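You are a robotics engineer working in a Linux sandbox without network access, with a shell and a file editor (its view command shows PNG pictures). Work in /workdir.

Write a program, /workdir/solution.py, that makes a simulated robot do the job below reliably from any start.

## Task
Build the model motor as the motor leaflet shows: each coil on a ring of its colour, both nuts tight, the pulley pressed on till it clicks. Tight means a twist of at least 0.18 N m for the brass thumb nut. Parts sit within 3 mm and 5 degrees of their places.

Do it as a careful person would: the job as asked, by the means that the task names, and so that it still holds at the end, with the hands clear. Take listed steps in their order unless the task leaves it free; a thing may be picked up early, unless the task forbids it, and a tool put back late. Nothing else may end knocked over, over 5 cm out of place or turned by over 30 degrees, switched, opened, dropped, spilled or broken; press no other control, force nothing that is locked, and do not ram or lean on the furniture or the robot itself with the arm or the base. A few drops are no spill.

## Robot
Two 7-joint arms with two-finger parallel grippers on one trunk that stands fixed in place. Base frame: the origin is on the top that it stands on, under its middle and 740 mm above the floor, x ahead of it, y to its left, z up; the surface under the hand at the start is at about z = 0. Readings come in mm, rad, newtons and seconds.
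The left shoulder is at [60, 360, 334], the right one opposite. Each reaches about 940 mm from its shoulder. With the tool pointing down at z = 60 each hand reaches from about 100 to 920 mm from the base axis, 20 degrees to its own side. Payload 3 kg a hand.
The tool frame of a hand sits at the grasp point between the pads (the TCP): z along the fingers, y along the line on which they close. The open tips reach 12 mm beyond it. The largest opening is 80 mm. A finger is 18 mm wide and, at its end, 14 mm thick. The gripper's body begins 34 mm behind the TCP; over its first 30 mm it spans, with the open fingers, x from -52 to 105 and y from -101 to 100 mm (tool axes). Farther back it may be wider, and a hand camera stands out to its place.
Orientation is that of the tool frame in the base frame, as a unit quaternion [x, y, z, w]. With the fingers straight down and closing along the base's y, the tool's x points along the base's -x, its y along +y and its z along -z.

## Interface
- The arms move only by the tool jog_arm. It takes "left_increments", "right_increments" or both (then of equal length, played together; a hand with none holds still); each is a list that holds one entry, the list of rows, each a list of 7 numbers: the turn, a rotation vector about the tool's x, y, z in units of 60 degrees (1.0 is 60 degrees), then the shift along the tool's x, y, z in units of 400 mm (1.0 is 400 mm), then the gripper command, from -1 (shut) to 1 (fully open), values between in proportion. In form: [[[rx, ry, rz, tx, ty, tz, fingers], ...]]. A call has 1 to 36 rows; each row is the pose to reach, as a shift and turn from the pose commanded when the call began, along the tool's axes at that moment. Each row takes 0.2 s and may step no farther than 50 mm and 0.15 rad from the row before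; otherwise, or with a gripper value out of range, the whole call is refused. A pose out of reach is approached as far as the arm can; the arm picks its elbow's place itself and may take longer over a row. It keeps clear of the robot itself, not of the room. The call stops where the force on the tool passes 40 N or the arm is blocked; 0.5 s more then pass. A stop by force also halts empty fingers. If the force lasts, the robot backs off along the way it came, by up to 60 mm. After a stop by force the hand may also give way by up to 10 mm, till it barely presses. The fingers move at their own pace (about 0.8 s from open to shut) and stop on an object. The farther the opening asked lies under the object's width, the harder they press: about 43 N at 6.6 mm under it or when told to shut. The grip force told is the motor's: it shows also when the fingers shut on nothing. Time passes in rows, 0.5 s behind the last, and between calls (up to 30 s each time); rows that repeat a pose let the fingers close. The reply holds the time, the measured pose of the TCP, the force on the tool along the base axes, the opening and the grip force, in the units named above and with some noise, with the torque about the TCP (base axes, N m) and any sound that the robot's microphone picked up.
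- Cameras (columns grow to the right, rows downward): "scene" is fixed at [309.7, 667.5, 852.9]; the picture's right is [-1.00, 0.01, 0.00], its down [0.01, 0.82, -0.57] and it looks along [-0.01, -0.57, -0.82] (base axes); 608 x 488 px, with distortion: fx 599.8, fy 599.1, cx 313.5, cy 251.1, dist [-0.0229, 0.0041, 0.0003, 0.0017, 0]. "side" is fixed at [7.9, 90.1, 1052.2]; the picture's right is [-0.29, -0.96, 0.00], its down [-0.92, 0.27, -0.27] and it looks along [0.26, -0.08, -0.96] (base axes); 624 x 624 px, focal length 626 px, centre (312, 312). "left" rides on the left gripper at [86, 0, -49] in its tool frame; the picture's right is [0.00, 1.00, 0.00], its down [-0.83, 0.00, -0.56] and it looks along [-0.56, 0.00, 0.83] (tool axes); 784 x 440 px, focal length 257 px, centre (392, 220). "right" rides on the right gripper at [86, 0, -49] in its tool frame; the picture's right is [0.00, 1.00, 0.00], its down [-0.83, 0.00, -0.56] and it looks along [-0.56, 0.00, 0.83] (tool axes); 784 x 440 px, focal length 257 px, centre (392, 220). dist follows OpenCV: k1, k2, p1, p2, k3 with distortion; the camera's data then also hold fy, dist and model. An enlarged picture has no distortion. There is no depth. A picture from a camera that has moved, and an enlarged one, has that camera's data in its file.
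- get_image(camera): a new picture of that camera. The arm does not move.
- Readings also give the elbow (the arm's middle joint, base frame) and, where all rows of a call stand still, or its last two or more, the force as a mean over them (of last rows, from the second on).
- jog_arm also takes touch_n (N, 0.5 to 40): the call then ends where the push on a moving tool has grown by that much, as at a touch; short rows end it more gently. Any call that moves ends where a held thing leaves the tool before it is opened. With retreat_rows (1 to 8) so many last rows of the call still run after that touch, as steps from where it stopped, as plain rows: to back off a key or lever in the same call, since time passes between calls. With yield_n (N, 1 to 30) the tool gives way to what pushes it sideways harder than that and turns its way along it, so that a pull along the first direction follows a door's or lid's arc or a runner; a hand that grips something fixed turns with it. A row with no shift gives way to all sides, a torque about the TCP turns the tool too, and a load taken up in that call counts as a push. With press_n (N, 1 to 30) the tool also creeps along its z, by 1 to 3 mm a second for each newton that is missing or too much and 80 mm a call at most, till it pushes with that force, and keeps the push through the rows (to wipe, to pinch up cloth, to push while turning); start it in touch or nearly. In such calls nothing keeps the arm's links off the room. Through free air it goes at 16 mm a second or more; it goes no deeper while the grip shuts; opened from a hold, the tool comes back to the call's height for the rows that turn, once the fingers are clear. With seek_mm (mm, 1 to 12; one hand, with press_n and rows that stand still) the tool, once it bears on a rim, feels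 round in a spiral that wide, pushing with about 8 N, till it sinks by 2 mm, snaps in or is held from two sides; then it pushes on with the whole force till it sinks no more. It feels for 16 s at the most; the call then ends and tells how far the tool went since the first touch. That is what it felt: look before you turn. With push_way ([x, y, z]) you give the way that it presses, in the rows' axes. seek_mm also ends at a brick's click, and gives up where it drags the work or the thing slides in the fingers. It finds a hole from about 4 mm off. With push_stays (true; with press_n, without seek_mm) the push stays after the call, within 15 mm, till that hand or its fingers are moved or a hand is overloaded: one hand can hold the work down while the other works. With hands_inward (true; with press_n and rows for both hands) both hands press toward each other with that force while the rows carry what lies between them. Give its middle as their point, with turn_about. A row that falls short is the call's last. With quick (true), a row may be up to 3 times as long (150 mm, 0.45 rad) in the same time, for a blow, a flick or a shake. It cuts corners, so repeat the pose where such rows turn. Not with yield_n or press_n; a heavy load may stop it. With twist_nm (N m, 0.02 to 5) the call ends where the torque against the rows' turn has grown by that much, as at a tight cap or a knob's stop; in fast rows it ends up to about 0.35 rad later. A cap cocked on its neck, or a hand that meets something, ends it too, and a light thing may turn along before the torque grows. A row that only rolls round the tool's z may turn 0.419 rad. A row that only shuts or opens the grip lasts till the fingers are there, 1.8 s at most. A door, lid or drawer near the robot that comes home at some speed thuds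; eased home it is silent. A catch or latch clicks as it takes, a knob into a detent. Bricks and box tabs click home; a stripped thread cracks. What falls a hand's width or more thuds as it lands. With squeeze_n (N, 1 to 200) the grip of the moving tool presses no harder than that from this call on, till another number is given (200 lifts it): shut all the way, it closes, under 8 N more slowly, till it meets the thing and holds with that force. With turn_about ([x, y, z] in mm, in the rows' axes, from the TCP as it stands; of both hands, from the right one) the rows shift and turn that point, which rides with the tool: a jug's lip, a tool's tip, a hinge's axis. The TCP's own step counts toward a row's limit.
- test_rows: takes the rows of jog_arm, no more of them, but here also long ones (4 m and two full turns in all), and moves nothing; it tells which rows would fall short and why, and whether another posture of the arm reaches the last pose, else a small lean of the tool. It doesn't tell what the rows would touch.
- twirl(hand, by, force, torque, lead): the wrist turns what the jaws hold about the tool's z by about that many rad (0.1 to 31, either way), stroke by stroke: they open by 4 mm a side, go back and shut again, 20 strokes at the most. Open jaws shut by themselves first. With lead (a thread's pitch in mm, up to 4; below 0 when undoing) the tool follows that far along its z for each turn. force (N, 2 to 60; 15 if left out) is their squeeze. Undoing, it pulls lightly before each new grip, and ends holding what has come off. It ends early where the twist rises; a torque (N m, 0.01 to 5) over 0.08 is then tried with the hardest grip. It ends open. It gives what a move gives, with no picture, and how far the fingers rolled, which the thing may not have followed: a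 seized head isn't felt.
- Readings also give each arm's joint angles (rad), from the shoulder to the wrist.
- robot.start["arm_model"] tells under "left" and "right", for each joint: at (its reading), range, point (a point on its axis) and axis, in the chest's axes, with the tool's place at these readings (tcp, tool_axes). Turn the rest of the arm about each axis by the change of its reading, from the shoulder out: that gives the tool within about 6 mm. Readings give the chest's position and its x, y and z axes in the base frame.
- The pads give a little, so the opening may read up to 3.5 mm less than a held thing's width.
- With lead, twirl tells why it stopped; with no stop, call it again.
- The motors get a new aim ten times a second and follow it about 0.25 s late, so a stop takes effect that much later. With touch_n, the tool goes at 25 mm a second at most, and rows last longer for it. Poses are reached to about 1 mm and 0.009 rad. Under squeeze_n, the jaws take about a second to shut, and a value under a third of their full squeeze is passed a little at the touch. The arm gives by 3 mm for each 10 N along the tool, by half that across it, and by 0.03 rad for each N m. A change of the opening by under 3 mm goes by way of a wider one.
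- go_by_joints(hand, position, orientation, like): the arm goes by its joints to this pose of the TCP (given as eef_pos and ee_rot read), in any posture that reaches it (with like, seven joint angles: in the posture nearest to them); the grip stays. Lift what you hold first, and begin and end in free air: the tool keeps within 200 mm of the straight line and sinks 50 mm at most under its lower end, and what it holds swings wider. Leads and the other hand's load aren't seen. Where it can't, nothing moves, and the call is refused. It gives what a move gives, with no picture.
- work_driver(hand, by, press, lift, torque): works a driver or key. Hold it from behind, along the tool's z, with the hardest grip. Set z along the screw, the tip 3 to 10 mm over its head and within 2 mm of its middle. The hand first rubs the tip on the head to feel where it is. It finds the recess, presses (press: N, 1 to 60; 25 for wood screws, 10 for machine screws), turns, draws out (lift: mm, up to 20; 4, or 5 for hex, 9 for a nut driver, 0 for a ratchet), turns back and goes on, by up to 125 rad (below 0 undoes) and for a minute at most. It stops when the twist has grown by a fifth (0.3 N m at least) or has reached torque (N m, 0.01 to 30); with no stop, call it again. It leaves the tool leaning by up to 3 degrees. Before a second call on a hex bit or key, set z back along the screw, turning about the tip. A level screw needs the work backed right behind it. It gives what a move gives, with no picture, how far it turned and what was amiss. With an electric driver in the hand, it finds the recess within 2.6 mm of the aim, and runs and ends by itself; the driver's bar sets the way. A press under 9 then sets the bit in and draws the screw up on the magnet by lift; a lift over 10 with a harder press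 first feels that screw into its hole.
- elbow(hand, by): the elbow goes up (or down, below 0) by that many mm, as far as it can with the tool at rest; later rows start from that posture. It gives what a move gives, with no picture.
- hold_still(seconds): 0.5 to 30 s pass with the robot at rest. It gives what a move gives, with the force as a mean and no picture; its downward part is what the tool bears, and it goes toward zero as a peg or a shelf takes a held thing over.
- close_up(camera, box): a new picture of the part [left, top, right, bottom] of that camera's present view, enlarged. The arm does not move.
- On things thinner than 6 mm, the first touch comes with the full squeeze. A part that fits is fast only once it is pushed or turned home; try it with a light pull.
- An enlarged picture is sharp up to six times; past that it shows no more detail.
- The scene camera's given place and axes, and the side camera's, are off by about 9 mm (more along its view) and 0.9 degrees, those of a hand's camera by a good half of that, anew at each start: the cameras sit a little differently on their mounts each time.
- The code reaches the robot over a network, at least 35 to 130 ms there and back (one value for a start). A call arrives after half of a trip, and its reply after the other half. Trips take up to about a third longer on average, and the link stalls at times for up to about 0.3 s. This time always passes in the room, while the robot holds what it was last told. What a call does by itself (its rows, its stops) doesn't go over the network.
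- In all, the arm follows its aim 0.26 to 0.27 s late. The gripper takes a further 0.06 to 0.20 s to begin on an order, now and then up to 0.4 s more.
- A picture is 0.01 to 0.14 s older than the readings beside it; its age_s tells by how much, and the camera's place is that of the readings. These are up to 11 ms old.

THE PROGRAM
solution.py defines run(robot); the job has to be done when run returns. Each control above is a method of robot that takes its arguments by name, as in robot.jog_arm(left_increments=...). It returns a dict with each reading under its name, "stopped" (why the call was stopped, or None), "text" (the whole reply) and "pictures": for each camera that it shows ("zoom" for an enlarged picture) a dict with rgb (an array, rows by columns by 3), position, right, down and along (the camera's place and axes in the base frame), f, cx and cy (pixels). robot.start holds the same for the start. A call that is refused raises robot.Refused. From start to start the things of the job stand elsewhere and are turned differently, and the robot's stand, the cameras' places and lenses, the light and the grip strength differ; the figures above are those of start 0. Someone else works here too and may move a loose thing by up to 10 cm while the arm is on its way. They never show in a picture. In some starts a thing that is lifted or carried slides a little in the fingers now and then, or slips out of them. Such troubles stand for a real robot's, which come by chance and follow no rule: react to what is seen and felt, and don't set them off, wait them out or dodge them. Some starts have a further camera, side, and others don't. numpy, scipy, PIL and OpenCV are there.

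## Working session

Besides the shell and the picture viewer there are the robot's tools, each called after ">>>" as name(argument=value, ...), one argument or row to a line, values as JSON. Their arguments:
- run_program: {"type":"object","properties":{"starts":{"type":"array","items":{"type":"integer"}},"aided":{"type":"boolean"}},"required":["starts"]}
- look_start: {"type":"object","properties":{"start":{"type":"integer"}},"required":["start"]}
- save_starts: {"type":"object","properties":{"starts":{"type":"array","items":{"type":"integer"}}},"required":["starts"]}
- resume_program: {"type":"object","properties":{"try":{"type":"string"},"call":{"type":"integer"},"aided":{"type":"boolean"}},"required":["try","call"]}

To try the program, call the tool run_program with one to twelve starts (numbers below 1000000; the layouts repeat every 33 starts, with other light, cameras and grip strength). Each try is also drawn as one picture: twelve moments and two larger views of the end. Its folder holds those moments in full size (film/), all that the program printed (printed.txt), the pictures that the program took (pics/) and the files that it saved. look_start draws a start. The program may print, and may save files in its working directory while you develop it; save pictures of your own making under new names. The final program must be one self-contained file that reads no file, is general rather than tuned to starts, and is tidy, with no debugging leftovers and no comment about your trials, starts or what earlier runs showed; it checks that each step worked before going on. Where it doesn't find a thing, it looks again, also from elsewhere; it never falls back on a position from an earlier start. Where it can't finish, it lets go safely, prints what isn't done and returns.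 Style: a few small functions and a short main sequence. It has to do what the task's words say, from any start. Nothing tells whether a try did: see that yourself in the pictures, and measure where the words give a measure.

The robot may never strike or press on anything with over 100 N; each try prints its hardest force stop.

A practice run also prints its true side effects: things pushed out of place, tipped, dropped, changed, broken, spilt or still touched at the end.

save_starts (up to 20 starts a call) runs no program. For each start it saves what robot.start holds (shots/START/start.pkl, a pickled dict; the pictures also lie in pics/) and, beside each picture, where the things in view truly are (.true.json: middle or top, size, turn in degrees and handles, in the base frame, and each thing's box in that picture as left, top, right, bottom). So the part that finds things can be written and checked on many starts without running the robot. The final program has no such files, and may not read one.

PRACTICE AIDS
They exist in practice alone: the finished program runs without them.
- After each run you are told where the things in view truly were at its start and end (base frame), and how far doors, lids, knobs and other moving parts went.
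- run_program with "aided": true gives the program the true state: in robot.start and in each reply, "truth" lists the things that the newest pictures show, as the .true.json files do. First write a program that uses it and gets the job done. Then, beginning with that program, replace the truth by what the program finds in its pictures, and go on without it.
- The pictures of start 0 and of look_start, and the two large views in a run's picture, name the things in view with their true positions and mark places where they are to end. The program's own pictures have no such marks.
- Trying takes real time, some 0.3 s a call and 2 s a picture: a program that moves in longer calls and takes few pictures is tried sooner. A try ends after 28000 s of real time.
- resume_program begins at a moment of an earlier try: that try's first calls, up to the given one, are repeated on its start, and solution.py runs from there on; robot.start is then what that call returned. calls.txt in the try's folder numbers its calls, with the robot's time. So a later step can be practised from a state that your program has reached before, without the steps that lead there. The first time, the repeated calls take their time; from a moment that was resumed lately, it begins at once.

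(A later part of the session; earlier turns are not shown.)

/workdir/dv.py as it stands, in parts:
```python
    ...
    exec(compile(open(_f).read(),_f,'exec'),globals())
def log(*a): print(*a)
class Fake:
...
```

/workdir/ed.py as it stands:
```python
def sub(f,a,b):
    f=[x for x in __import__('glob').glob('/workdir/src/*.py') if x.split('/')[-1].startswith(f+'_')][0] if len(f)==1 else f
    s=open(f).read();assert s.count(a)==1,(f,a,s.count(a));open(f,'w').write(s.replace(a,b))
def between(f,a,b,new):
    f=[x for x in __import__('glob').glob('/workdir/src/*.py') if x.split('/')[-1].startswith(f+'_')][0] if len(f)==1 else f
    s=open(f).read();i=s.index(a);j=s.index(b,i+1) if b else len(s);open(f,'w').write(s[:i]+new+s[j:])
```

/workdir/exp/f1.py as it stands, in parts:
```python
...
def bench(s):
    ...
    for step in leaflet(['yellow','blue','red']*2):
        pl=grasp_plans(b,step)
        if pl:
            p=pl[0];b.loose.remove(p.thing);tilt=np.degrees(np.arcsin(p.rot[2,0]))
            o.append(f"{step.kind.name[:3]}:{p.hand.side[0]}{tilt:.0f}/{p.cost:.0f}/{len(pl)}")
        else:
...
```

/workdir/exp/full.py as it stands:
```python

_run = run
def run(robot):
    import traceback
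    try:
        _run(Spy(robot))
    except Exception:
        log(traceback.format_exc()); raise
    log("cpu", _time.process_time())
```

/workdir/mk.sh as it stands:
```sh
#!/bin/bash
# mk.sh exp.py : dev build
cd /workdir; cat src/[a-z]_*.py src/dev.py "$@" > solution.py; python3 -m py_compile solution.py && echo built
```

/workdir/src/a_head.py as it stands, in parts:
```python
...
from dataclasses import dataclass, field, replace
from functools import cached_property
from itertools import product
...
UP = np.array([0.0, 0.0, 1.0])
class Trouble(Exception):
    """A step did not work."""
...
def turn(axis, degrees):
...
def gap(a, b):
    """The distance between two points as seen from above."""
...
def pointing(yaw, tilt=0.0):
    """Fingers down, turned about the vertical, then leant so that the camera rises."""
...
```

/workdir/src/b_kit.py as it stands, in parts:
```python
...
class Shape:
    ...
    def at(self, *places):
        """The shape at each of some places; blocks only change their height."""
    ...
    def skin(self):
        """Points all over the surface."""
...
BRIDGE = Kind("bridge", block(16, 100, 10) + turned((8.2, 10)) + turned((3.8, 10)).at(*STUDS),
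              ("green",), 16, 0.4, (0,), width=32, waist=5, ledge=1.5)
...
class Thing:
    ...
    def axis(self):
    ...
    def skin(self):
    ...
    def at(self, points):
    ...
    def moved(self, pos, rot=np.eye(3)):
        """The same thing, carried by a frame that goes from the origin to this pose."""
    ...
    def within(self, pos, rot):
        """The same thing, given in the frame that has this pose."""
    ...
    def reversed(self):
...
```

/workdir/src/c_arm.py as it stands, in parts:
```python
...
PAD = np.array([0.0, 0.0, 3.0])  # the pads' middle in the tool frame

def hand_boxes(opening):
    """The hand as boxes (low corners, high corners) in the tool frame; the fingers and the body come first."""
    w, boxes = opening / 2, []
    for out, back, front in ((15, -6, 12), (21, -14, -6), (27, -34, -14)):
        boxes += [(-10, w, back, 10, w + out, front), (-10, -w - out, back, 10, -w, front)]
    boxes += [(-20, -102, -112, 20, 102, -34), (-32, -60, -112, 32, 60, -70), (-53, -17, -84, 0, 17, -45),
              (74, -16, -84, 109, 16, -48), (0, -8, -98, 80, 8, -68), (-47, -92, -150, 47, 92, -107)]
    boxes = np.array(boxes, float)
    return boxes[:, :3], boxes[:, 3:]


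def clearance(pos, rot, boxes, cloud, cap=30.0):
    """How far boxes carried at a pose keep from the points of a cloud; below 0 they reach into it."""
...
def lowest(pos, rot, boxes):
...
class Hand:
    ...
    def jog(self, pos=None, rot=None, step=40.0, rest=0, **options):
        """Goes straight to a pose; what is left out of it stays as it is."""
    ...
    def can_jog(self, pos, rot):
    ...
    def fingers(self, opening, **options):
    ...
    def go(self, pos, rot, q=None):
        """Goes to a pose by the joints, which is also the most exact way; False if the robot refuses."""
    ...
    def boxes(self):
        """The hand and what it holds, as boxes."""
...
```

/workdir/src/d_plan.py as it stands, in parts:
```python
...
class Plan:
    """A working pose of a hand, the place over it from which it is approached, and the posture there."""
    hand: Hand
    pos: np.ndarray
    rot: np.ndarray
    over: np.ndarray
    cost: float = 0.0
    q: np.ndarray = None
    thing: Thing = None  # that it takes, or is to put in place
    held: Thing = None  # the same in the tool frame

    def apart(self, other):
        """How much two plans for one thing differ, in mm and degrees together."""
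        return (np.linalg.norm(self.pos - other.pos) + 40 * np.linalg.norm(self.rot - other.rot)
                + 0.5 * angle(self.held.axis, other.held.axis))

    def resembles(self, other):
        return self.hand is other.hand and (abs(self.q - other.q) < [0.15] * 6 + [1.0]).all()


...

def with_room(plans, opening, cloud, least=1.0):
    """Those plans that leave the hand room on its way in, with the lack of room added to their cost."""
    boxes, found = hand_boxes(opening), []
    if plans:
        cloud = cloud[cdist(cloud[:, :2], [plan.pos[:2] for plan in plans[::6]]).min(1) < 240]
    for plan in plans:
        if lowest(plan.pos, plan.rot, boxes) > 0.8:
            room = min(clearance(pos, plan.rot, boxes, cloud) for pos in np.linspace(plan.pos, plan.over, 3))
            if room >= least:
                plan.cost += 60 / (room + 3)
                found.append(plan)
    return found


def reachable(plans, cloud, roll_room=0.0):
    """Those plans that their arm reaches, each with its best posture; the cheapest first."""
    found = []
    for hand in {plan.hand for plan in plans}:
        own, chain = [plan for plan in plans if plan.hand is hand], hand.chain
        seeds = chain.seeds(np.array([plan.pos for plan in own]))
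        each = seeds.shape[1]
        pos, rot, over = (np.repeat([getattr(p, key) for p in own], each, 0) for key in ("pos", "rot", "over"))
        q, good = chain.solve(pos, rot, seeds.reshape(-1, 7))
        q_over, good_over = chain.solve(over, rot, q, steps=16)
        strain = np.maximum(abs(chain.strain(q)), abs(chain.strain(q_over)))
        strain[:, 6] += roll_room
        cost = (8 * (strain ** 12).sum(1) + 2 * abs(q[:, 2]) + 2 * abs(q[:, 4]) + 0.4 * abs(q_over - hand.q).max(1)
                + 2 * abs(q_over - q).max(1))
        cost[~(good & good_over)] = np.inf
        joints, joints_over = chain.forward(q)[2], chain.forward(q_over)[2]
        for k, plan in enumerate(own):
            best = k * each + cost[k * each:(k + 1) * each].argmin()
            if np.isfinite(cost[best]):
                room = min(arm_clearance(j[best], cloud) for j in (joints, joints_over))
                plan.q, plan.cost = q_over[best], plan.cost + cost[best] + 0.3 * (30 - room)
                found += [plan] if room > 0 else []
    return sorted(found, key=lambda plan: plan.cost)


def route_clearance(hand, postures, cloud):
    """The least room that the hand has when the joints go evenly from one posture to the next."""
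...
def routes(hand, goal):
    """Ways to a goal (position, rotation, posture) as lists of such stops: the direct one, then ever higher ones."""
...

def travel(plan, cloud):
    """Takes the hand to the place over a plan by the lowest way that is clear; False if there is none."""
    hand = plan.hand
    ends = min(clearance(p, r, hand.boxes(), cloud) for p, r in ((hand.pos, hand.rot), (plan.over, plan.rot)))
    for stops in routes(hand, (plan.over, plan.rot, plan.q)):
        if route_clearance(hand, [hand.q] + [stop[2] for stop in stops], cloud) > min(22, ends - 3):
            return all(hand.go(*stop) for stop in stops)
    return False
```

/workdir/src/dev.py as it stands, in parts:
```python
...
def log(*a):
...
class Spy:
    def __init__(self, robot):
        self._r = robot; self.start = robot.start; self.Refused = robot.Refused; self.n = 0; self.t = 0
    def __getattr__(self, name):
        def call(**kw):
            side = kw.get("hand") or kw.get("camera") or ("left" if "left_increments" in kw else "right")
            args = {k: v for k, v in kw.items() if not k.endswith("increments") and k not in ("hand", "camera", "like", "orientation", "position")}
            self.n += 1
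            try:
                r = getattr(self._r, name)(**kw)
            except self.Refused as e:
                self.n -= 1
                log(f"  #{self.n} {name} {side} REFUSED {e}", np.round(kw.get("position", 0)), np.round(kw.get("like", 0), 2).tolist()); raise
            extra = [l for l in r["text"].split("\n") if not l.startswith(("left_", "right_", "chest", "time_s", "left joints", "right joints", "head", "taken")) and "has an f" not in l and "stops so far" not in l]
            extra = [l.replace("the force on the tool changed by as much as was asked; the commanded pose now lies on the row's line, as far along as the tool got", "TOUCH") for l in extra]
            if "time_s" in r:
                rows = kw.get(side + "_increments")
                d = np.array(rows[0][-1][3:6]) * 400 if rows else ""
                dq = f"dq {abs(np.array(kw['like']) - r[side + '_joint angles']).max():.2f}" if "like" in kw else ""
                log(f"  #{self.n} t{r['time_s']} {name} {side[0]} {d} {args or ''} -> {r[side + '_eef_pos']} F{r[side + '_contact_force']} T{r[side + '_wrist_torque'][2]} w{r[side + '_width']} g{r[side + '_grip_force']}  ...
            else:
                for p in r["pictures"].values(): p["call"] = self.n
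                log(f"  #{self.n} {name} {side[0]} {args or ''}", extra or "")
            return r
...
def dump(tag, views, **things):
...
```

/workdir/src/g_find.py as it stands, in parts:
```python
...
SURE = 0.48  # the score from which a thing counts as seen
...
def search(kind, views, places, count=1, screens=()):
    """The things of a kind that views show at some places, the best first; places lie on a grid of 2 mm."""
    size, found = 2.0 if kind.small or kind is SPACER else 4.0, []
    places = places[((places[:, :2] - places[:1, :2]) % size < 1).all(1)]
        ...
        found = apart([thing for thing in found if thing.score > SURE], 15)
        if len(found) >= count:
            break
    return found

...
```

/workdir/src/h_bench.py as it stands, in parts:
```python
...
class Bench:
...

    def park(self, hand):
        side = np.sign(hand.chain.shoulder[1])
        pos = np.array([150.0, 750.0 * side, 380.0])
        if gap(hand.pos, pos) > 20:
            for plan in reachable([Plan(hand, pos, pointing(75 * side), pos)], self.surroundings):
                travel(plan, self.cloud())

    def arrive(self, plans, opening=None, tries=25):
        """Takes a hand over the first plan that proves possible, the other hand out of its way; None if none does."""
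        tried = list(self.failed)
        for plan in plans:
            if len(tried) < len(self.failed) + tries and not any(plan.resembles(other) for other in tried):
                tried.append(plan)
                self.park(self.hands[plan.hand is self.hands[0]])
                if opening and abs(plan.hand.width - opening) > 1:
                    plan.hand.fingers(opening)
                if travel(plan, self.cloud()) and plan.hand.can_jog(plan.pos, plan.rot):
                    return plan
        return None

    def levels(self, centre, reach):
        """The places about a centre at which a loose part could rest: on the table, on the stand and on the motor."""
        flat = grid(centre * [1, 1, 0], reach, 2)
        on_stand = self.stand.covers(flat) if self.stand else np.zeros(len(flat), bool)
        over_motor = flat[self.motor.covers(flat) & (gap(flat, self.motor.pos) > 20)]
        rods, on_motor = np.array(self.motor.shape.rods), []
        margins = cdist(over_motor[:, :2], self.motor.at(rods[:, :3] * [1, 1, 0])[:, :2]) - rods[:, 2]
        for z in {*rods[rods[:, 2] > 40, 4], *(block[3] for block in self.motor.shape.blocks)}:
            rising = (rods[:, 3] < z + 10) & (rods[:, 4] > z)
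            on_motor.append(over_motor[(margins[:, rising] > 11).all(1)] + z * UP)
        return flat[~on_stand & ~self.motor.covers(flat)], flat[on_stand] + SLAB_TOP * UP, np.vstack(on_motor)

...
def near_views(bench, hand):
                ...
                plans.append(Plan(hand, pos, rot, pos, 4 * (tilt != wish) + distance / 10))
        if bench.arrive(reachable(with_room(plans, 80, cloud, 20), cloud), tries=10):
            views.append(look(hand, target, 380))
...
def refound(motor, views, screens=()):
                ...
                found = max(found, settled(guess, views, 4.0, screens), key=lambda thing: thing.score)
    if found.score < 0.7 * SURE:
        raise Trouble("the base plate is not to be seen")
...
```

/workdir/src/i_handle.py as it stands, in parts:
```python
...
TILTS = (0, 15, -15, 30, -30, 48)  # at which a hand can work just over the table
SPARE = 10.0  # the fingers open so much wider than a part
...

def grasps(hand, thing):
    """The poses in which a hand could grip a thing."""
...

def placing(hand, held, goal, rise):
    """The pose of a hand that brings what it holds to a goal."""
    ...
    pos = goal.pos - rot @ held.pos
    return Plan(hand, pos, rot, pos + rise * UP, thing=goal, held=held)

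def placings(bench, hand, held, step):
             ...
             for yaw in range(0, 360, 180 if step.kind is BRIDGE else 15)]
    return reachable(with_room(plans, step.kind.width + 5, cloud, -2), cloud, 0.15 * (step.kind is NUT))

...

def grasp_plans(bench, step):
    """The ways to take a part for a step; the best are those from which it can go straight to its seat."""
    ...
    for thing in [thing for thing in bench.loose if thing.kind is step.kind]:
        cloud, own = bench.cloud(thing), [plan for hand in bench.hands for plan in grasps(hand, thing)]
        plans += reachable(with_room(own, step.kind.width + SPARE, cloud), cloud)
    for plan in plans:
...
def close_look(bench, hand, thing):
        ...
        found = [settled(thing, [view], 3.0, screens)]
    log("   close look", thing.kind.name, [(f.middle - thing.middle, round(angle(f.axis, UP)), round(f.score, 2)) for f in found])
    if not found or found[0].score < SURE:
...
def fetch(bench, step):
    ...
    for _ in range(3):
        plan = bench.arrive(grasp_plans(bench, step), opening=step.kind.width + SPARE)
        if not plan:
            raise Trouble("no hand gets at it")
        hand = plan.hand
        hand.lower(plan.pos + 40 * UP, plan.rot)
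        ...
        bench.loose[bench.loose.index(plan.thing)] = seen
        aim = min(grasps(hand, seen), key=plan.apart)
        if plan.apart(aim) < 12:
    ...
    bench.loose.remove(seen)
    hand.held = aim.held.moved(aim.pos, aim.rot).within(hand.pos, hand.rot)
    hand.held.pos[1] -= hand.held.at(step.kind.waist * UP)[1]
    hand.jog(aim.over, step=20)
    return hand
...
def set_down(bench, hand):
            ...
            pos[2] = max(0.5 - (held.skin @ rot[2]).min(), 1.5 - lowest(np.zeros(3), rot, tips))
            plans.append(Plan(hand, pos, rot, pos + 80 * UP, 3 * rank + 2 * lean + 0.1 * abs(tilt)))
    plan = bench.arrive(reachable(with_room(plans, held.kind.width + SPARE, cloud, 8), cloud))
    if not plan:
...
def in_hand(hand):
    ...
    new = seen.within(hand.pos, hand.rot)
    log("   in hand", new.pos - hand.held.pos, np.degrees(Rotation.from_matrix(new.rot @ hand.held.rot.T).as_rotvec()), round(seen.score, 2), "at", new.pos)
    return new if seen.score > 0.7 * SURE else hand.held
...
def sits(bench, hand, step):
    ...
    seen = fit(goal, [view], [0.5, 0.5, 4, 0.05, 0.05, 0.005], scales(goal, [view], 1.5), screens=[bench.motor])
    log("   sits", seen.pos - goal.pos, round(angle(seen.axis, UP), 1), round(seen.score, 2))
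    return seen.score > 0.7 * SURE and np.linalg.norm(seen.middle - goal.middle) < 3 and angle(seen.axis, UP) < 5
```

```bash
cd /workdir && python3 - <<'E'
from ed import *
sub('a','from functools import cached_property','from functools import cache, cached_property')
sub('c','def hand_boxes(opening):','@cache\ndef hand_boxes(opening):')
sub('d','''    q: np.ndarray = None
''','''    q: np.ndarray = None
    opening: float = 80.0  # of the fingers, at its widest
''')
sub('d','''    def resembles(self, other):''','''    def room(self, cloud):
        """How far the hand keeps from a cloud on its way in."""
        return min(clearance(pos, self.rot, hand_boxes(self.opening), cloud) for pos in np.linspace(self.pos, self.over, 3))

    def resembles(self, other):''')
between('d','def with_room','def reachable','''def with_room(plans, cloud, least=1.0):
    """Those plans that leave the hand room on its way in, with the lack of room added to their cost."""
    plans = [plan for plan in plans if lowest(plan.pos, plan.rot, hand_boxes(plan.opening)) > 0.8]
    if plans:
        cloud = cloud[KDTree([plan.pos[:2] for plan in plans]).query(cloud[:, :2])[0] < 220]
    rooms = [plan.room(cloud) for plan in plans]
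    return [replace(plan, cost=plan.cost + 60 / (max(room, -1) + 3) - 10 * min(room, 0))
            for plan, room in zip(plans, rooms) if room >= least]


''')
between('d','def travel',None,'''def travel(plan, cloud):
    """Takes the hand to the place over a plan by the lowest way that is well clear; False if there is no way."""
    hand, ways = plan.hand, []
    ends = min(clearance(p, r, hand.boxes(), cloud) for p, r in ((hand.pos, hand.rot), (plan.over, plan.rot)))
    for stops in routes(hand, (plan.over, plan.rot, plan.q)):
        ways.append((route_clearance(hand, [hand.q] + [stop[2] for stop in stops], cloud), stops))
        if ways[-1][0] > min(22, ends - 3):
            break
    room, stops = max(ways, key=lambda way: way[0])
    if room <= min(22, ends - 3): log("   poor route", hand.side, hand.pos, plan.over, ends, [w[0] for w in ways], hand.q.round(2).tolist(), plan.q.round(2).tolist())
    return room > min(8, ends - 3) and all(hand.go(*stop) for stop in stops)

''')
between('h','    def park(self','    def levels','''    def park(self, hand):
        """Takes a hand high up to its own side; False if it does not get there."""
        side = np.sign(hand.chain.shoulder[1])
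        pos = np.array([150.0, 750.0 * side, 380.0])
        if gap(hand.pos, pos) < 20:
            return True
        plans = reachable([Plan(hand, pos, pointing(yaw * side), pos) for yaw in (75, 0, 150)], self.surroundings)
        for rise in (0, 100):
            if rise:
                hand.jog(hand.aim[0] + rise * UP, touch_n=10)
            if any(travel(plan, self.cloud()) for plan in plans):
                return True
        return False

    def arrive(self, plans):
        """Takes a hand over the first plan that proves possible, the other hand out of its way; None if none does."""
        tried, failures = list(self.failed), Counter()
        for plan in plans:
            hand, group = plan.hand, (plan.hand, round(plan.rot[2, 0], 1))
            if failures[group] < 5 and not any(plan.resembles(other) for other in tried):
                tried.append(plan)
                failures[group] += 1
                if not self.park(self.hands[hand is self.hands[0]]):
                    raise Trouble("the other arm does not get out of the way")
                if not hand.held and abs(hand.width - plan.opening) > 1.5:
                    hand.fingers(plan.opening)
                if travel(plan, self.cloud()) and hand.can_jog(plan.pos, plan.rot):
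                    return plan
        return None

''')
sub('h','with_room(plans, 80, cloud, 20), cloud), tries=10)','with_room(plans, cloud, 20), cloud))')
between('i','def grasps','def placing(','''def grasps(hand, thing, bold=False):
    """The poses in which a hand could grip a thing; with bold ones the closing fingers shift or turn it a little."""
    kind, plans = thing.kind, []
    level = abs(thing.axis[2]) > 0.97
    length = thing.rot[:, 1] if kind is BRIDGE else thing.axis
    bearing = np.degrees(np.arctan2(length[1], length[0]))
    yaws = range(0, 360, 10 if bold else 15) if level and kind is not BRIDGE else (bearing, bearing + 180)
    offsets = (0, 30, -30, 55, -55) if kind is BRIDGE else (0,)
    ends = [thing, thing.reversed()] if kind.reversible and not level else [thing]
    shifts = (0, 7, -7, 14, -14, 20, -20) if bold and (kind.small or kind is BRIDGE) else (0,)
    skews = (0, 20, -20, 35, -35) if bold and kind.small and not level else (0,)
    tips = [corners[:6] for corners in hand_boxes(kind.width)]
    floor = thing.skin[:, 2].min() + (kind.ledge if thing.axis[2] > 0.97 else 1.5)
    for yaw, tilt, offset, end, shift, skew in product(yaws, TILTS, offsets, ends, shifts, skews):
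        rot = pointing(yaw, tilt)
        waist = end.at([0, offset, kind.waist])
        pos = waist - rot @ PAD
        pos[2] += max(0, floor - lowest(pos, rot, tips))
        held, rot = end.within(pos, rot), turn("z", skew) @ rot
        pos = waist + turn("z", skew) @ (pos - waist) + shift * rot[:, 1]
        cost = 0.2 * abs(tilt) * level + 0.08 * abs(offset) + abs(shift) + 0.5 * abs(skew) + 2 * (hand.pos[2] > 350)
        opening = kind.width + (6 if bold else SPARE) + 2 * abs(shift) + 0.25 * abs(skew)
        plans.append(Plan(hand, pos, rot, pos + 90 * UP, cost, opening=opening, thing=thing, held=held))
    return [plan for plan in plans if kind.small or plan.room(thing.skin) > 1]


''')
sub('i','pos + rise * UP, thing=goal','pos + rise * UP, opening=held.kind.width + 5, thing=goal')
sub('i','with_room(plans, step.kind.width + 5, cloud, -2)','with_room(plans, cloud, -2)')
sub('i','def grasp_plans(bench, step):','def grasp_plans(bench, step, bold):')
sub('i','for plan in grasps(hand, thing)]','for plan in grasps(hand, thing, bold)]')
sub('i','with_room(own, step.kind.width + SPARE, cloud)','with_room(own, cloud)')
sub('i','''        plan = bench.arrive(grasp_plans(bench, step), opening=step.kind.width + SPARE)
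        if not plan:
            raise Trouble("no hand gets at it")
''','''        for bold in (False, True):
            if plan := bench.arrive(grasp_plans(bench, step, bold)):
                break
        else:
            raise Trouble("no hand gets at it")
        log("   plan", plan.hand.side, "bold" * bold, "tilt", round(np.degrees(np.arcsin(plan.rot[2, 0]))), "cost", round(plan.cost), "open", plan.opening, plan.thing.middle)
''')
sub('i','min(grasps(hand, seen), key','min(grasps(hand, seen, bold), key')
sub('i','''    hand.held = aim.held.moved(aim.pos, aim.rot).within(hand.pos, hand.rot)
    hand.held.pos[1] -= hand.held.at(step.kind.waist * UP)[1]
''','''    hand.held = aim.held.moved(hand.rot.T @ (aim.pos - hand.pos) * [1, 0, 1])
''')
sub('i','3 * rank + 2 * lean + 0.1 * abs(tilt)))','3 * rank + 2 * lean + 0.1 * abs(tilt),\n                              opening=held.kind.width + SPARE))')
sub('i','with_room(plans, held.kind.width + SPARE, cloud, 8)','with_room(plans, cloud, 8)')
sub('i','''    log("   close look"''','''    dump("close", [view], guess=thing, found=found, screens=screens)
    log("   close look"''')
sub('i','''    log("   in hand"''','''    dump("hand", [view], guess=held, found=[seen])
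    log("   in hand"''')
sub('i','''    log("   sits"''','''    dump("sits", [view], guess=goal, found=[seen], screens=[bench.motor])
    log("   sits"''')
sub('h','''    if found.score < 0.7 * SURE:''','''    dump("motor", views, guess=motor, found=[found], screens=list(screens))
    if found.score < 0.7 * SURE:''')
sub('g','''        if len(found) >= count:''','''        if sum(thing.score > SURE + 0.15 for thing in found) >= count:''')
sub('src/dev.py','''for p in r["pictures"].values(): p["call"] = self.n''','''for p in r["pictures"].values(): p["call"] = self.k; self.k += 1''')
sub('src/dev.py','self.n = 0;','self.n = 0; self.k = 0;')
sub('src/dev.py',"log(f\"  #{self.n} {name} {side[0]} {args or ''}\", extra or \"\")","log(f\"  #{self.n} {name} {side[0]} {args or ''} pic {self.k - 1}\", extra or \"\")")
sub('exp/f1.py','''        pl=grasp_plans(b,step)
''','''        pl=grasp_plans(b,step,False);bold=not pl
        if bold: pl=grasp_plans(b,step,True)
''')
sub('exp/f1.py','''/{len(pl)}")''','''/{len(pl)}"+(f"BOLD{p.opening}" if bold else ""))''')
E
sed -i 's/^def log(\*a): print(\*a)/def log(*a): print(*a)\ndef dump(*a,**k): pass/' dv.py
(python3 exp/f1.py 38 36  > v/o1 2>&1 &  python3 exp/f1.py 39 64 54 > v/o2 2>&1; wait); cat v/o1 v/o2
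```

```text
38 41 bus:l0/19/169 red:r0/10/350 red:r0/11/152 yel:r15/14/174 yel:r0/15/73 blu:r15/16/131 blu:r-15/22/32 rot:l0/7/228 spa:r0/12/317 spa:l-15/17/44 bri:l0/11/35 bus:r48/286/13BOLD38.75 nut:l0/17/209 nut:l0/39/27 pul:r0/10/30
36 42 bus:r0/17/416 red:r0/12/212 red:r0/12/88 yel:r0/12/184 yel:r15/16/66 blu:l15/15/342 blu:r15/16/186 rot:l15/9/270 spa:r0/11/411 spa:l0/11/168 bri:NONE bus:l15/19/247 nut:r0/11/232 nut:r0/26/53 pul:r-30/16/35
39 43 bus:l-15/26/7 red:r0/10/174 red:r-15/16/35 yel:r0/12/311 yel:r0/12/174 blu:r-15/16/133 blu:r30/26/13 rot:l0/5/208 spa:r0/11/398 spa:l0/11/134 bri:NONE bus:NONE nut:r0/14/66 nut:l0/14/40 pul:r0/8/206
64 40 bus:l0/25/5 red:r0/12/197 red:r0/12/112 yel:r0/12/256 yel:r15/15/79 blu:r15/15/333 blu:l0/16/193 rot:l0/5/256 spa:r0/11/356 spa:l0/11/93 bri:NONE bus:l-30/26/9 nut:r0/12/179 nut:r0/23/62 pul:r0/8/219
54 37 bus:l0/17/175 red:l0/9/517 red:l0/10/247 yel:l0/13/260 yel:l0/13/129 blu:l15/15/224 blu:l-30/30/35 rot:r30/14/98 spa:l-30/18/162 spa:r30/22/45 bri:l-15/17/6 bus:l0/19/88 nut:l0/10/412 nut:l0/11/139 pul:l0/8/263
```

```bash
cd /workdir && cat > exp/t2.py <<'E'
import sys;sys.path.insert(0,'/workdir');sys.path.insert(0,'/workdir/exp')
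from f1 import *
for s in (36,39,64,54):
    b=bench(s);t=[t for t in b.loose if t.kind is BRIDGE][0];cloud=b.cloud(t)
    pl=grasps(b.hands[0],t,True);rs=[p.room(cloud) for p in pl]
    lf=b.surroundings[(abs(b.surroundings[:,1]-t.pos[1])<30)&(b.surroundings[:,0]>t.pos[0])]
    print(s,t.pos,'leaflet x at z:',[(z,lf[lf[:,2]>z][:,0].min()) for z in (0,20,40,60,80)])
    for i in np.argsort(rs)[::-1][:4]:
        p=pl[i];print('   room',round(rs[i],1),'tilt',round(np.degrees(np.arcsin(p.rot[2,0]))),'open',p.opening,p.pos)
E
python3 exp/t2.py | sed 's/np.float64//g'
```

```text
36 [451.35 168.62  -0.  ] leaflet x at z: [(0, (508.0)), (20, (516.0)), (40, (524.0)), (60, (532.0)), (80, (548.0))]
   room -0.8 tilt 0 open 78.0 [424.92 220.84  13.5 ]
   room -0.8 tilt 0 open 78.0 [427.91 196.02  13.5 ]
   room -0.8 tilt 0 open 78.0 [424.92 220.84  13.5 ]
   room -0.8 tilt 0 open 78.0 [427.91 196.02  13.5 ]
39 [440.5  203.76   0.  ] leaflet x at z: [(0, (500.0)), (20, (500.0)), (40, (516.0)), (60, (524.0)), (80, (540.0))]
   room 0.5 tilt 15 open 78.0 [419.01 231.91  15.68]
   room 0.5 tilt -15 open 78.0 [419.01 231.91  15.68]
   room 0.2 tilt -15 open 78.0 [417.63 258.42  15.68]
   room 0.2 tilt 15 open 78.0 [417.63 258.42  15.68]
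64 [440.94  70.57  -0.01] leaflet x at z: [(0, (500.0)), (20, (508.0)), (40, (516.0)), (60, (524.0)), (80, (540.0))]
   room -0.8 tilt 0 open 78.0 [421.27  66.98  13.49]
   room -0.8 tilt 0 open 78.0 [421.27  66.98  13.49]
   room -1.4 tilt 0 open 78.0 [415.89  96.5   13.49]
   room -1.4 tilt 0 open 78.0 [415.89  96.5   13.49]
54 [ 450.26 -161.36    0.  ] leaflet x at z: [(0, (516.0)), (20, (516.0)), (40, (524.0)), (60, (548.0)), (80, (548.0))]
   room 18.0 tilt -15 open 78.0 [ 424.42 -108.04   15.68]
   room 18.0 tilt 15 open 78.0 [ 424.42 -108.04   15.68]
   room 17.9 tilt -15 open 66.0 [ 430.38 -107.4    15.68]
   room 17.9 tilt 15 open 66.0 [ 430.38 -107.4    15.68]
```

```bash
cd /workdir && python3 - <<'E'
from ed import *
sub('i','(0, 30, -30, 55, -55)','(0, 30, -30, 55, -55, 82, -82)')
sub('i','with_room(plans, cloud, -2)','with_room(plans, cloud)')
sub('d','60 / (max(room, -1) + 3) - 10 * min(room, 0))\n            for plan, room in zip(plans, rooms) if','60 / (room + 3)) for plan, room in zip(plans, rooms) if')
sub('d','least=1.0','least=0.5')
E
python3 exp/t2.py | sed 's/np.float64//g' | grep -v leaflet | awk 'NR%4==1'; (python3 exp/f1.py 55 36  > v/o1 2>&1 &  python3 exp/f1.py 39 64  > v/o2 2>&1; wait); cat v/o1 v/o2; ./mk.sh exp/full.py
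```

```text
   room -0.8 tilt 0 open 78.0 [424.92 220.84  13.5 ]
   room 6.0 tilt 30 open 78.0 [416.19 286.11  16.89]
   room -0.8 tilt 0 open 78.0 [421.27  66.98  13.49]
   room 30.0 tilt 15 open 38.0 [441.42 -79.06  15.68]
55 33 bus:r15/49/10 red:l-15/19/340 red:l15/22/126 yel:l-15/17/255 yel:r0/227/15 blu:l0/17/240 blu:l30/220/6 rot:r48/16/53 spa:r48/21/282 spa:r30/17/138 bri:r48/27/89 bus:r30/432/1 nut:l0/22/65 nut:r15/208/18 pul:l-15/15/62
36 42 bus:r0/17/433 red:r0/12/217 red:r0/12/92 yel:r0/12/187 yel:r15/16/69 blu:l15/15/344 blu:r15/16/186 rot:l15/9/270 spa:r0/11/413 spa:l0/11/170 bri:NONE bus:l15/19/247 nut:r0/11/234 nut:r0/26/53 pul:r-30/16/37
39 41 bus:l-15/26/11 red:r0/10/175 red:r-15/16/35 yel:r0/12/312 yel:r0/12/174 blu:r-15/16/133 blu:r30/26/13 rot:l0/5/208 spa:r0/11/398 spa:l0/11/134 bri:l48/34/1 bus:l48/41/6BOLD30.0 nut:r0/14/66 nut:l0/14/40 pul:r0/8/206
64 40 bus:l0/25/5 red:r0/12/206 red:r0/12/117 yel:r0/12/256 yel:r15/15/79 blu:r15/15/335 blu:l0/16/194 rot:l0/5/256 spa:r0/11/356 spa:l0/11/93 bri:NONE bus:l-30/26/10 nut:r0/12/179 nut:r0/23/62 pul:r0/8/220
built
```

>>> run_program(
  starts=[1,7,20,8],
)

```text
start 1: the program ran to its end; ended at 1273 s after 672 calls; force stops 0; side effects: none; picture: runs/021_start1/film.png
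truly, at the start (base frame, mm): red coil middle [97.0, 182.0, 12.0], turned 55.0 degrees; yellow coil middle [288.0, 272.0, 12.0], turned 32.0 degrees; blue coil middle [149.0, 32.0, 12.0], turned -26.0 degrees; red coil middle [179.0, 242.0, 12.0], turned -52.0 degrees; yellow coil middle [287.0, 189.0, 12.0], turned 68.0 degrees; blue coil middle [253.0, 367.0, 12.0], turned -75.0 degrees; spacer tube middle [269.0, -302.0, 50.0], turned -105.0 degrees; spacer tube middle [417.0, -200.0, 50.0], turned -105.0 degrees; bronze bush middle [145.0, -193.0, 9.0], turned -179.0 degrees; magnet rotor middle [372.0, -288.0, 56.0], turned -105.0 degrees; bearing bridge middle [457.0, 197.0, 5.0], turned -95.0 degrees; bronze bush middle [299.0, -101.0, 9.0], turned -88.0 degrees; brass thumb nut middle [376.0, 168.0, 8.0], turned 170.0 degrees; brass thumb nut middle [533.0, 323.0, 8.0], turned -128.0 degrees; belt pulley middle [199.0, 156.0, 8.0], turned 7.0 degrees; press lever middle [884.0, -47.0, 337.0], turned to -0.0 degrees (shut 0.0, open 90.0)
truly, at the end (base frame, mm): red coil middle [286.0, 69.0, 32.0], turned 74.0 degrees; yellow coil middle [353.0, 35.0, 32.0], turned 20.0 degrees; blue coil middle [329.0, 71.0, 32.0], turned -97.0 degrees; red coil middle [334.0, -4.0, 32.0], turned 29.0 degrees; yellow coil middle [266.0, 30.0, 32.0], turned 42.0 degrees; blue coil middle [290.0, -6.0, 32.0], turned 123.0 degrees; spacer tube middle [465.0, -97.0, 30.0], turned -22.0 degrees; spacer tube middle [305.0, 119.0, 50.0], turned -152.0 degrees; bronze bush middle [310.0, 32.0, 21.0], turned -116.0 degrees; magnet rotor middle [309.0, 33.0, 66.0], turned -102.0 degrees; bearing bridge middle [457.0, 197.0, 5.0], turned -95.0 degrees; bronze bush middle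 [299.0, -101.0, 9.0], turned -88.0 degrees; brass thumb nut middle [376.0, 168.0, 8.0], turned 170.0 degrees; brass thumb nut middle [533.0, 323.0, 8.0], turned -128.0 degrees; belt pulley middle [199.0, 156.0, 8.0], turned 7.0 degrees; blue knurled nut middle [175.0, -754.0, 91.0], turned -90.0 degrees
truly, parts that move: press lever turns from 0 (shut) to 90 (open) degrees: -0 at the start, -0 to -0 on the way, -0 at the end
spacer: it is not on its seat
Stopped: the spacer could not be put on. Not on the motor: bridge, pulley, nut, spacer, bush, nut, spacer.

start 7: the program crashed; ended at 213 s after 167 calls; force stops 0; side effects: mm coil is still touched; picture: runs/021_start7/film.png
truly, at the start (base frame, mm): red coil middle [210.0, 267.0, 12.0], turned 141.0 degrees; yellow coil middle [97.0, -31.0, 12.0], turned 18.0 degrees; blue coil middle [336.0, 149.0, 12.0], turned 15.0 degrees; red coil middle [279.0, 83.0, 12.0], turned -42.0 degrees; yellow coil middle [40.0, 145.0, 12.0], turned 153.0 degrees; blue coil middle [179.0, -65.0, 12.0], turned 56.0 degrees; spacer tube middle [279.0, -420.0, 50.0], turned -88.0 degrees; spacer tube middle [391.0, -280.0, 50.0], turned -88.0 degrees; bronze bush middle [369.0, -471.0, 12.0], turned -176.0 degrees; magnet rotor middle [373.0, -376.0, 56.0], turned -88.0 degrees; bearing bridge middle [442.0, 148.0, 5.0], turned -91.0 degrees; bronze bush middle [196.0, -240.0, 9.0], turned -69.0 degrees; brass thumb nut middle [216.0, 107.0, 8.0], turned 152.0 degrees; brass thumb nut middle [299.0, 217.0, 8.0], turned 180.0 degrees; belt pulley middle [129.0, 42.0, 8.0], turned 151.0 degrees; motor leaflet middle [593.0, -40.0, 133.0], turned -93.0 degrees
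truly, at the end (base frame, mm): red coil middle [336.0, -109.0, 80.0], turned -159.0 degrees; yellow coil middle [97.0, -31.0, 12.0], turned 18.0 degrees; blue coil middle [336.0, 149.0, 12.0], turned 15.0 degrees; red coil middle [293.0, -26.0, 32.0], turned -43.0 degrees; yellow coil middle [40.0, 145.0, 12.0], turned 153.0 degrees; blue coil middle [179.0, -65.0, 12.0], turned 56.0 degrees; spacer tube middle [279.0, -420.0, 50.0], turned -88.0 degrees; spacer tube middle [391.0, -280.0, 50.0], turned -88.0 degrees; bronze bush middle [369.0, -471.0, 12.0], turned -176.0 degrees; magnet rotor middle [373.0, -376.0, 56.0], turned -88.0 degrees; bearing bridge middle [442.0, 148.0, 5.0], turned -91.0 degrees; bronze bush middle [315.0, -64.0, 21.0], turned 109.0 degrees; brass thumb nut middle [216.0, 107.0, 8.0], turned 152.0 degrees; brass thumb nut middle [299.0, 217.0, 8.0], turned 180.0 degrees; belt pulley middle [129.0, 42.0, 8.0], turned 151.0 degrees; motor base middle [315.0, -64.0, 50.0], turned -90.0 degrees
Traceback (most recent call last):
  File "solution.py", line 1449, in run
    _run(Spy(robot))
    ~~~~^^^^^^^^^^^^
  File "solution.py", line 1393, in run
    carry_out(bench, step)
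    ~~~~~~~~~^^^^^^^^^^^^^
  File "solution.py", line 1374, in carry_out
    if not put_on(bench, hand, step):
           ~~~~~~^^^^^^^^^^^^^^^^^^^
  File "solution.py", line 1321, in put_on
    aim = line_up(bench, hand, step)
  File "solution.py", line 1273, in line_up
    bench.motor = refound(bench.motor, [look(hand)], [hand.held.moved(hand.pos, hand.rot)])
                  ~~~~~~~^^^^^^^^^^^^^^^^^^^^^^^^^^^^^^^^^^^^^^^^^^^^^^^^^^^^^^^^^^^^^^^^^^
  File "solution.py", line 1083, in refound
    for guess in apart(guesses([pose], views[0], grid(motor.pos, 120, 4), 4.0, screens), 10)[:2]:
                 ~~~~~^^^^^^^^^^^^^^^^^^^^^^^^^^^^^^^^^^^^^^^^^^^^^^^^^^^^^^^^^^^^^^^^^^^^^^
  File "solution.py", line 806, in apart
    for thing in sorted(things, key=lambda thing: -thing.score):
                 ~~~~~~^^^^^^^^^^^^^^^^^^^^^^^^^^^^^^^^^^^^^^^^
  File "solution.py", line 818, in guesses
    scores = np.array([agreement(pose.moved(own.mean(0)), view, own - own.mean(0), size, screens)[0]
                       ~~~~~~~~~^^^^^^^^^^^^^^^^^^^^^^^^^^^^^^^^^^^^^^^^^^^^^^^^^^^^^^^^^^^^^^^^^
  File "solution.py", line 645, in agreement
    contrast, along = view.across(view.project(points + shifts[:, None]), normals, view.shrink(thing.middle, size))
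                      ~~~~~~~~~~~^^^^^^^^^^^^^^^^^^^^^^^^^^^^^^^^^^^^^^^^^^^^^^^^^^^^^^^^^^^^^^^^^^^^^^^^^^^^^^^^^^
  File "solution.py", line 583, in across
    field = sample(self.edges(shrink), (pixels + 0.5) / shrink - 0.5)
                   ~~~~~~~~~~^^^^^^^^
  File "solution.py", line 571, in edges
    image = cv2.resize(self.rgb, None, fx=1 / shrink, fy=1 / shrink, interpolation=cv2.INTER_AREA)
cv2.error: OpenCV(4.12.0) /io/opencv/modules/imgproc/src/resize.cpp:4214: error: (-215:Assertion failed) !dsize.empty() in function 'resize'

start 20: the program ran to its end; ended at 1170 s after 910 calls; force stops 0; side effects: none; picture: runs/021_start20/film.png
truly, at the start (base frame, mm): red coil middle [429.0, -7.0, 12.0], turned -94.0 degrees; yellow coil middle [438.0, 48.0, 12.0], turned 10.0 degrees; blue coil middle [162.0, 48.0, 12.0], turned 20.0 degrees; red coil middle [398.0, 236.0, 12.0], turned 5.0 degrees; yellow coil middle [221.0, 249.0, 12.0], turned 37.0 degrees; blue coil middle [203.0, 409.0, 12.0], turned 62.0 degrees; spacer tube middle [296.0, -271.0, 50.0], turned -88.0 degrees; spacer tube middle [409.0, -130.0, 50.0], turned -88.0 degrees; bronze bush middle [240.0, -125.0, 12.0], turned -83.0 degrees; magnet rotor middle [438.0, -346.0, 44.0], turned 21.0 degrees; bearing bridge middle [504.0, 407.0, 5.0], turned -113.0 degrees; bronze bush middle [295.0, -326.0, 9.0], turned 175.0 degrees; brass thumb nut middle [327.0, 187.0, 8.0], turned 23.0 degrees; brass thumb nut middle [241.0, 194.0, 8.0], turned 98.0 degrees; belt pulley middle [440.0, 117.0, 8.0], turned 163.0 degrees; rotor stand middle [359.0, -206.0, 17.0], turned -88.0 degrees
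truly, at the end (base frame, mm): red coil middle [337.0, -9.0, 32.0], turned -4.0 degrees; yellow coil middle [270.0, 29.0, 32.0], turned 55.0 degrees; blue coil middle [337.0, 67.0, 32.0], turned -39.0 degrees; red coil middle [293.0, 67.0, 32.0], turned 95.0 degrees; yellow coil middle [358.0, 29.0, 32.0], turned -54.0 degrees; blue coil middle [292.0, -9.0, 32.0], turned -151.0 degrees; spacer tube middle [314.0, 116.0, 50.0], turned 7.0 degrees; spacer tube middle [315.0, -56.0, 50.0], turned -45.0 degrees; bronze bush middle [347.0, 357.0, 12.0], turned -136.0 degrees; magnet rotor middle [315.0, 30.0, 66.0], turned -80.0 degrees; bearing bridge middle [315.0, 29.0, 85.0], turned -90.0 degrees; bronze bush middle [315.0, 30.0, 21.0], turned 54.0 degrees; brass thumb nut middle [327.0, 187.0, 8.0], turned 23.0 degrees; brass thumb nut middle [241.0, 194.0, 8.0], turned 98.0 degrees; belt pulley middle [440.0, 117.0, 8.0], turned 163.0 degrees; blue knurled nut middle [175.0, -754.0, 91.0], turned -90.0 degrees
bush: it is no longer where it was
bush: it slipped out of the fingers
bush: it is no longer where it was
bush: it is no longer where it was
bush: it is no longer where it was
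bush: it is no longer where it was
bush: it is no longer where it was
bush: it is no longer where it was
bush: it is no longer where it was
bush: it is no longer where it was
Stopped: the bush could not be put on. Not on the motor: pulley, nut, bush, nut.

start 8: the program ran to its end; ended at 473 s after 456 calls; force stops 2, the hardest at 54 N; side effects: none; picture: runs/021_start8/film.png
truly, at the start (base frame, mm): red coil middle [444.0, 104.0, 12.0], turned -152.0 degrees; yellow coil middle [453.0, 156.0, 12.0], turned -178.0 degrees; blue coil middle [173.0, 119.0, 12.0], turned -96.0 degrees; red coil middle [106.0, 218.0, 12.0], turned 180.0 degrees; yellow coil middle [274.0, 194.0, 12.0], turned 72.0 degrees; blue coil middle [96.0, 155.0, 12.0], turned -51.0 degrees; spacer tube middle [253.0, -341.0, 50.0], turned -65.0 degrees; spacer tube middle [304.0, -168.0, 50.0], turned -65.0 degrees; bronze bush middle [183.0, -26.0, 9.0], turned 136.0 degrees; magnet rotor middle [324.0, -264.0, 56.0], turned -65.0 degrees; bearing bridge middle [414.0, 318.0, 5.0], turned -93.0 degrees; bronze bush middle [148.0, -98.0, 9.0], turned -94.0 degrees; brass thumb nut middle [228.0, 332.0, 8.0], turned 107.0 degrees; brass thumb nut middle [249.0, 260.0, 8.0], turned -10.0 degrees; belt pulley middle [572.0, 250.0, 8.0], turned -147.0 degrees; motor leaflet middle [598.0, -72.0, 133.0], turned -93.0 degrees
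truly, at the end (base frame, mm): red coil middle [272.0, 209.0, 32.0], turned -111.0 degrees; yellow coil middle [453.0, 156.0, 12.0], turned -178.0 degrees; blue coil middle [144.0, 147.0, 12.0], turned -59.0 degrees; red coil middle [106.0, 218.0, 12.0], turned 180.0 degrees; yellow coil middle [301.0, 288.0, 12.0], turned -20.0 degrees; blue coil middle [96.0, 155.0, 12.0], turned -51.0 degrees; spacer tube middle [253.0, -341.0, 50.0], turned -65.0 degrees; spacer tube middle [304.0, -168.0, 50.0], turned -65.0 degrees; bronze bush middle [183.0, -26.0, 9.0], turned 136.0 degrees; magnet rotor middle [324.0, -264.0, 56.0], turned -65.0 degrees; bearing bridge middle [414.0, 318.0, 5.0], turned -93.0 degrees; bronze bush middle [269.0, 166.0, 21.0], turned -81.0 degrees; brass thumb nut middle [228.0, 332.0, 8.0], turned 107.0 degrees; brass thumb nut middle [256.0, 301.0, 8.0], turned 51.0 degrees; belt pulley middle [572.0, 250.0, 8.0], turned -147.0 degrees; blue knurled nut middle [175.0, -754.0, 91.0], turned -90.0 degrees
red coil: the hand met something on its way
red coil: the base plate is not to be seen
red coil: the base plate is not to be seen
red coil: the base plate is not to be seen
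red coil: the base plate is not to be seen
red coil: the base plate is not to be seen
red coil: the base plate is not to be seen
red coil: the base plate is not to be seen
Stopped: the red coil could not be put on. Not on the motor: rotor, bridge, pulley, yellow coil, blue coil, nut, spacer, red coil, yellow coil, blue coil, bush, nut, spacer.
```

```bash
cd /workdir; cat > lg.sh <<'E'
#!/bin/bash
# lg.sh RUN PATTERN [before] [after] [width]
grep -v 'test_rows.*every row' runs/$1/log.txt | sed 's/np.float64//g;s/array//g;s/it found no way there; nothing moved//;s/the commanded pose is now the measured one//;s/go_by_joints/go/;s/jog_arm/jog/;s/ T-\?[0-9.]* / /' | grep -m${6:-1} -B${3:-5} -A${4:-3} -- "$2" | cut -c1-${5:-190}
E
chmod +x lg.sh; ./lg.sh 021_start8 TROUBLE 14 3 260; echo; ./lg.sh 021_start1 TROUBLE 14 1 330
```

```text
   poor route right [106.3 216.6 117.2] [106.4 217.  117.4] 22.46961680916941 [(-1.087710948813097), (-9.4324944286912), (-19.938541906558683), (-19.974884472573592), (-19.75936733912524), (-18.507765727353913)] [1.37, 0.4, 0.06, 2.17, 0.95, 0.58, 1.13] [0.66,
   poor route right [106.3 216.6 117.2] [105.1 216.3 117.4] 22.46961680916941 [(-3.5837341139109924), (-9.31514692805149), (-19.49043970658614), (-19.94323505265666), (-18.252553259893894), (-18.507765727353913)] [1.37, 0.4, 0.06, 2.17, 0.95, 0.58, 1.13] [1.39
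   poor route right [106.3 216.6 117.2] [105.5 216.3 117.4] 22.46961680916941 [(4.065263429766777), (-5.236160701592709), (-18.829772726872235), (-19.97437085456471), (-12.451176265669211), (-18.507765727353913)] [1.37, 0.4, 0.06, 2.17, 0.95, 0.58, 1.13] [0.9,
   poor route right [106.3 216.6 117.2] [104.7 216.3 117.4] 14.211307644262394 [(-8.207627410314728), (-13.481292039815415), (-19.958537638180776), (-19.96124809649717), (-19.431392329561938), (-18.507765727353913)] [1.37, 0.4, 0.06, 2.17, 0.95, 0.58, 1.13] [1
   poor route right [106.3 216.6 117.2] [105.1 216.3 117.4] 7.3279485605563375 [(-5.093291389222912), (-11.179634110791625), (-19.978000834396628), (-19.965486984460345), (-19.074628062119423), (-18.507765727353913)] [1.37, 0.4, 0.06, 2.17, 0.95, 0.58, 1.13] [
  #149 t204.7 go r   -> [107.4, 216.8, 117.7] F[0.5, 0.6, -0.3] w40.1 g0.1 dq 0.01 
  #150 test_rows r  pic 51 ["right hand would fall short: row 3 (row 3: the arm would meet the robot's body; short by 12.0 mm and 0.0 rad; another posture of the arm reaches the last pose)"]
  #151 t207.6 go r   -> [106.3, 216.0, 117.5] F[-0.5, 0.1, -0.6] w40.1 g0.1 dq 0.02 
   plan right  tilt 48 cost 33 open 40.0 [105.1 217.8  12. ]
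  #153 t210.3 jog r [-37.2   0.   33.5] {'touch_n': 8} -> [106.5, 215.7, 66.7] F[0.0, -0.7, 0.3] w40.1 g0.0  
  #154 close_up r {'box': [278, 255, 505, 383]} pic 52 
   close look red coil [(([ 0.7, -0.2, -0. ]), 0, (0.87))]
  #155 t211.5 go r   -> [106.7, 215.9, 51.9] F[-0.1, -0.3, 0.2] w40.1 g0.0 dq 0.04 
  #156 t213.2 jog r [-18.6   0.   16.7] {'touch_n': 8} -> [106.9, 215.4, 32.5] F[-0.7, -0.4, 0.7] w40.1 g0.1  ['stopped in row 3 (right hand): TOUCH']
TROUBLE the hand met something on its way
  #157 t214.3 jog r [0. 0. 0.]  -> [107.0, 215.4, 32.5] F[-0.2, -0.2, -0.1] w50.1 g0.2  
  #158 t216.3 jog r [102.2   0.  -92. ]  -> [107.2, 215.0, 171.4] F[0.5, -0.6, 0.0] w50.1 g0.0  
  #159 t221.8 go r   -> [149.5, -750.0, 379.9] F[0.3, 0.0, 0.9] w50.1 g0.1 dq 0.00 

  #288 t382.4 go l   -> [315.4, 114.9, 173.6] F[0.9, -0.6, -1.3] w15.0 g37.6 dq 0.03 
  #290 close_up l {'box': [200, 190, 584, 405]} pic 77 
   in hand [ 0.1  0.3 -0.2] [ 0.  -1.1  0. ] 0.57 at [-0.5  0.3 51.6]
  #291 get_image l  pic 78 
   motor [315.   28.5   0. ] [-0.1 -0.8 -0. ] -0.39 0.66
  #292 t383.6 go l   -> [315.7, 112.8, 155.8] F[-0.6, -0.1, -0.2] w15.0 g36.9 dq 0.07 
  #293 t386.8 jog l [-1.8 -0.  90. ] {'touch_n': 6} -> [315.4, 114.6, 101.0] F[-0.1, 3.1, 0.3] w14.8 g37.0  ['stopped in row 13 (left hand): TOUCH']
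   depth [-0.   1.7 29.3]
  #294 t408.9 jog l [0. 0. 0.] {'press_n': 12, 'seek_mm': 3, 'push_way': [-0.018053947725196584, -0.0037700773125992444, 0.9998299062783594]} -> [313.5, 117.6, 71.7] F[-1.3, 0.1, 0.6] w14.5 g36.8  ['the left tool went since the first touch: [-1.9, 3.0, -0.2]', 'stopped in row 4 (left hand): it sank and bears again, or is held fr
   SEEK depth [-1.9  4.7  0. ]
  #295 t409.9 jog l [0. 0. 0.]  -> [313.5, 117.7, 71.6] F[-0.1, 0.1, -0.3] w21.5 g0.0  
  #296 t410.9 jog l [  0.7  -0.3 -45. ]  -> [313.9, 117.8, 116.1] F[0.2, -1.0, 0.6] w21.5 g0.1  
  #297 close_up l {'box': [236, 152, 552, 329]} pic 79 
   sits [-0.4 -0.1 -1. ] 0.5 0.24
TROUBLE it is not on its seat
  #298 t412.0 jog l [0. 0. 0.]  -> [314.1, 117.5, 116.6] F[0.2, 0.0, -0.1] w31.5 g0.0  
```

```bash
cd /workdir && for r in 019_start34 019_start38 019_start64 020_start0 020_start8 021_start1 021_start7 021_start20 021_start8; do f=$(ls -tr runs/$r/pics/*.png | head -1); g=$(ls -tr runs/$r/pics/*.png | tail -1); echo $r $(stat -c %y $f | cut -c12-19) $(stat -c %y $g | cut -c12-19) $(stat -c %y runs/$r/log.txt | cut -c12-19) $(stat -c %y runs/$r/film.png | cut -c12-19) $(ls runs/$r/pics/*.png | wc -l) $(tail -1 runs/$r/log.txt | cut -c1-30); done; nproc; ls -la runs/021_start1 | head -20; free -g | head -2
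```

```text
019_start34 00:00:00 00:00:00 16:23:16 00:00:00 40 #58 close_up r {'box': [196,
019_start38 00:00:00 00:00:00 16:24:17 00:00:00 40 #58 close_up r {'box': [196,
019_start64 00:00:00 00:00:00 16:24:23 00:00:00 40 #58 close_up r {'box': [196,
020_start0 00:00:00 00:00:00 17:48:27 00:00:00 247 cpu 243.52534164
020_start8 00:00:00 00:00:00 17:52:05 00:00:00 261 cpu 221.644771105
021_start1 00:00:00 00:00:00 19:04:40 00:00:00 160 cpu 150.64825324
021_start7 00:00:00 00:00:00 18:09:15 00:00:00 59
021_start20 00:00:00 00:00:00 18:33:21 00:00:00 281 cpu 227.260293252
021_start8 00:00:00 00:00:00 18:15:57 00:00:00 197 cpu 101.417900531
2
total 1752
drwxr-xr-x  4 agent agent    4096 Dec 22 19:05 .
drwxr-xr-x 47 agent agent    4096 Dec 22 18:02 ..
-rw-r--r--  1 agent agent   14177 Jan  1  1970 calls.txt
-rw-r--r--  1 agent agent   82684 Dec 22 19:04 dumps.pkl
drwxr-xr-x  2 agent agent    4096 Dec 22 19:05 film
-rw-r--r--  1 agent agent 1501478 Jan  1  1970 film.png
-rw-r--r--  1 agent agent   80886 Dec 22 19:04 log.txt
drwxr-xr-x  2 agent agent   12288 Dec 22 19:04 pics
-rw-r--r--  1 agent agent     137 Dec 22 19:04 printed.txt
-rw-r--r--  1 agent agent   71862 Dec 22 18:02 solution.py
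               total        used        free      shared  buff/cache   available
Mem:               3           0           3           0           0           3
```

```bash
cd /workdir && grep -v 'REFUSED\|poor route\|every row' runs/021_start8/log.txt | sed -n '/===== red coil 13/,/#149/p' | sed 's/the commanded pose is now the measured one//' | cut -c1-250; grep -c 'poor route' runs/021_*/log.txt
```

```text
runs/021_start1/log.txt:5
runs/021_start20/log.txt:10
runs/021_start7/log.txt:13
runs/021_start8/log.txt:6
```

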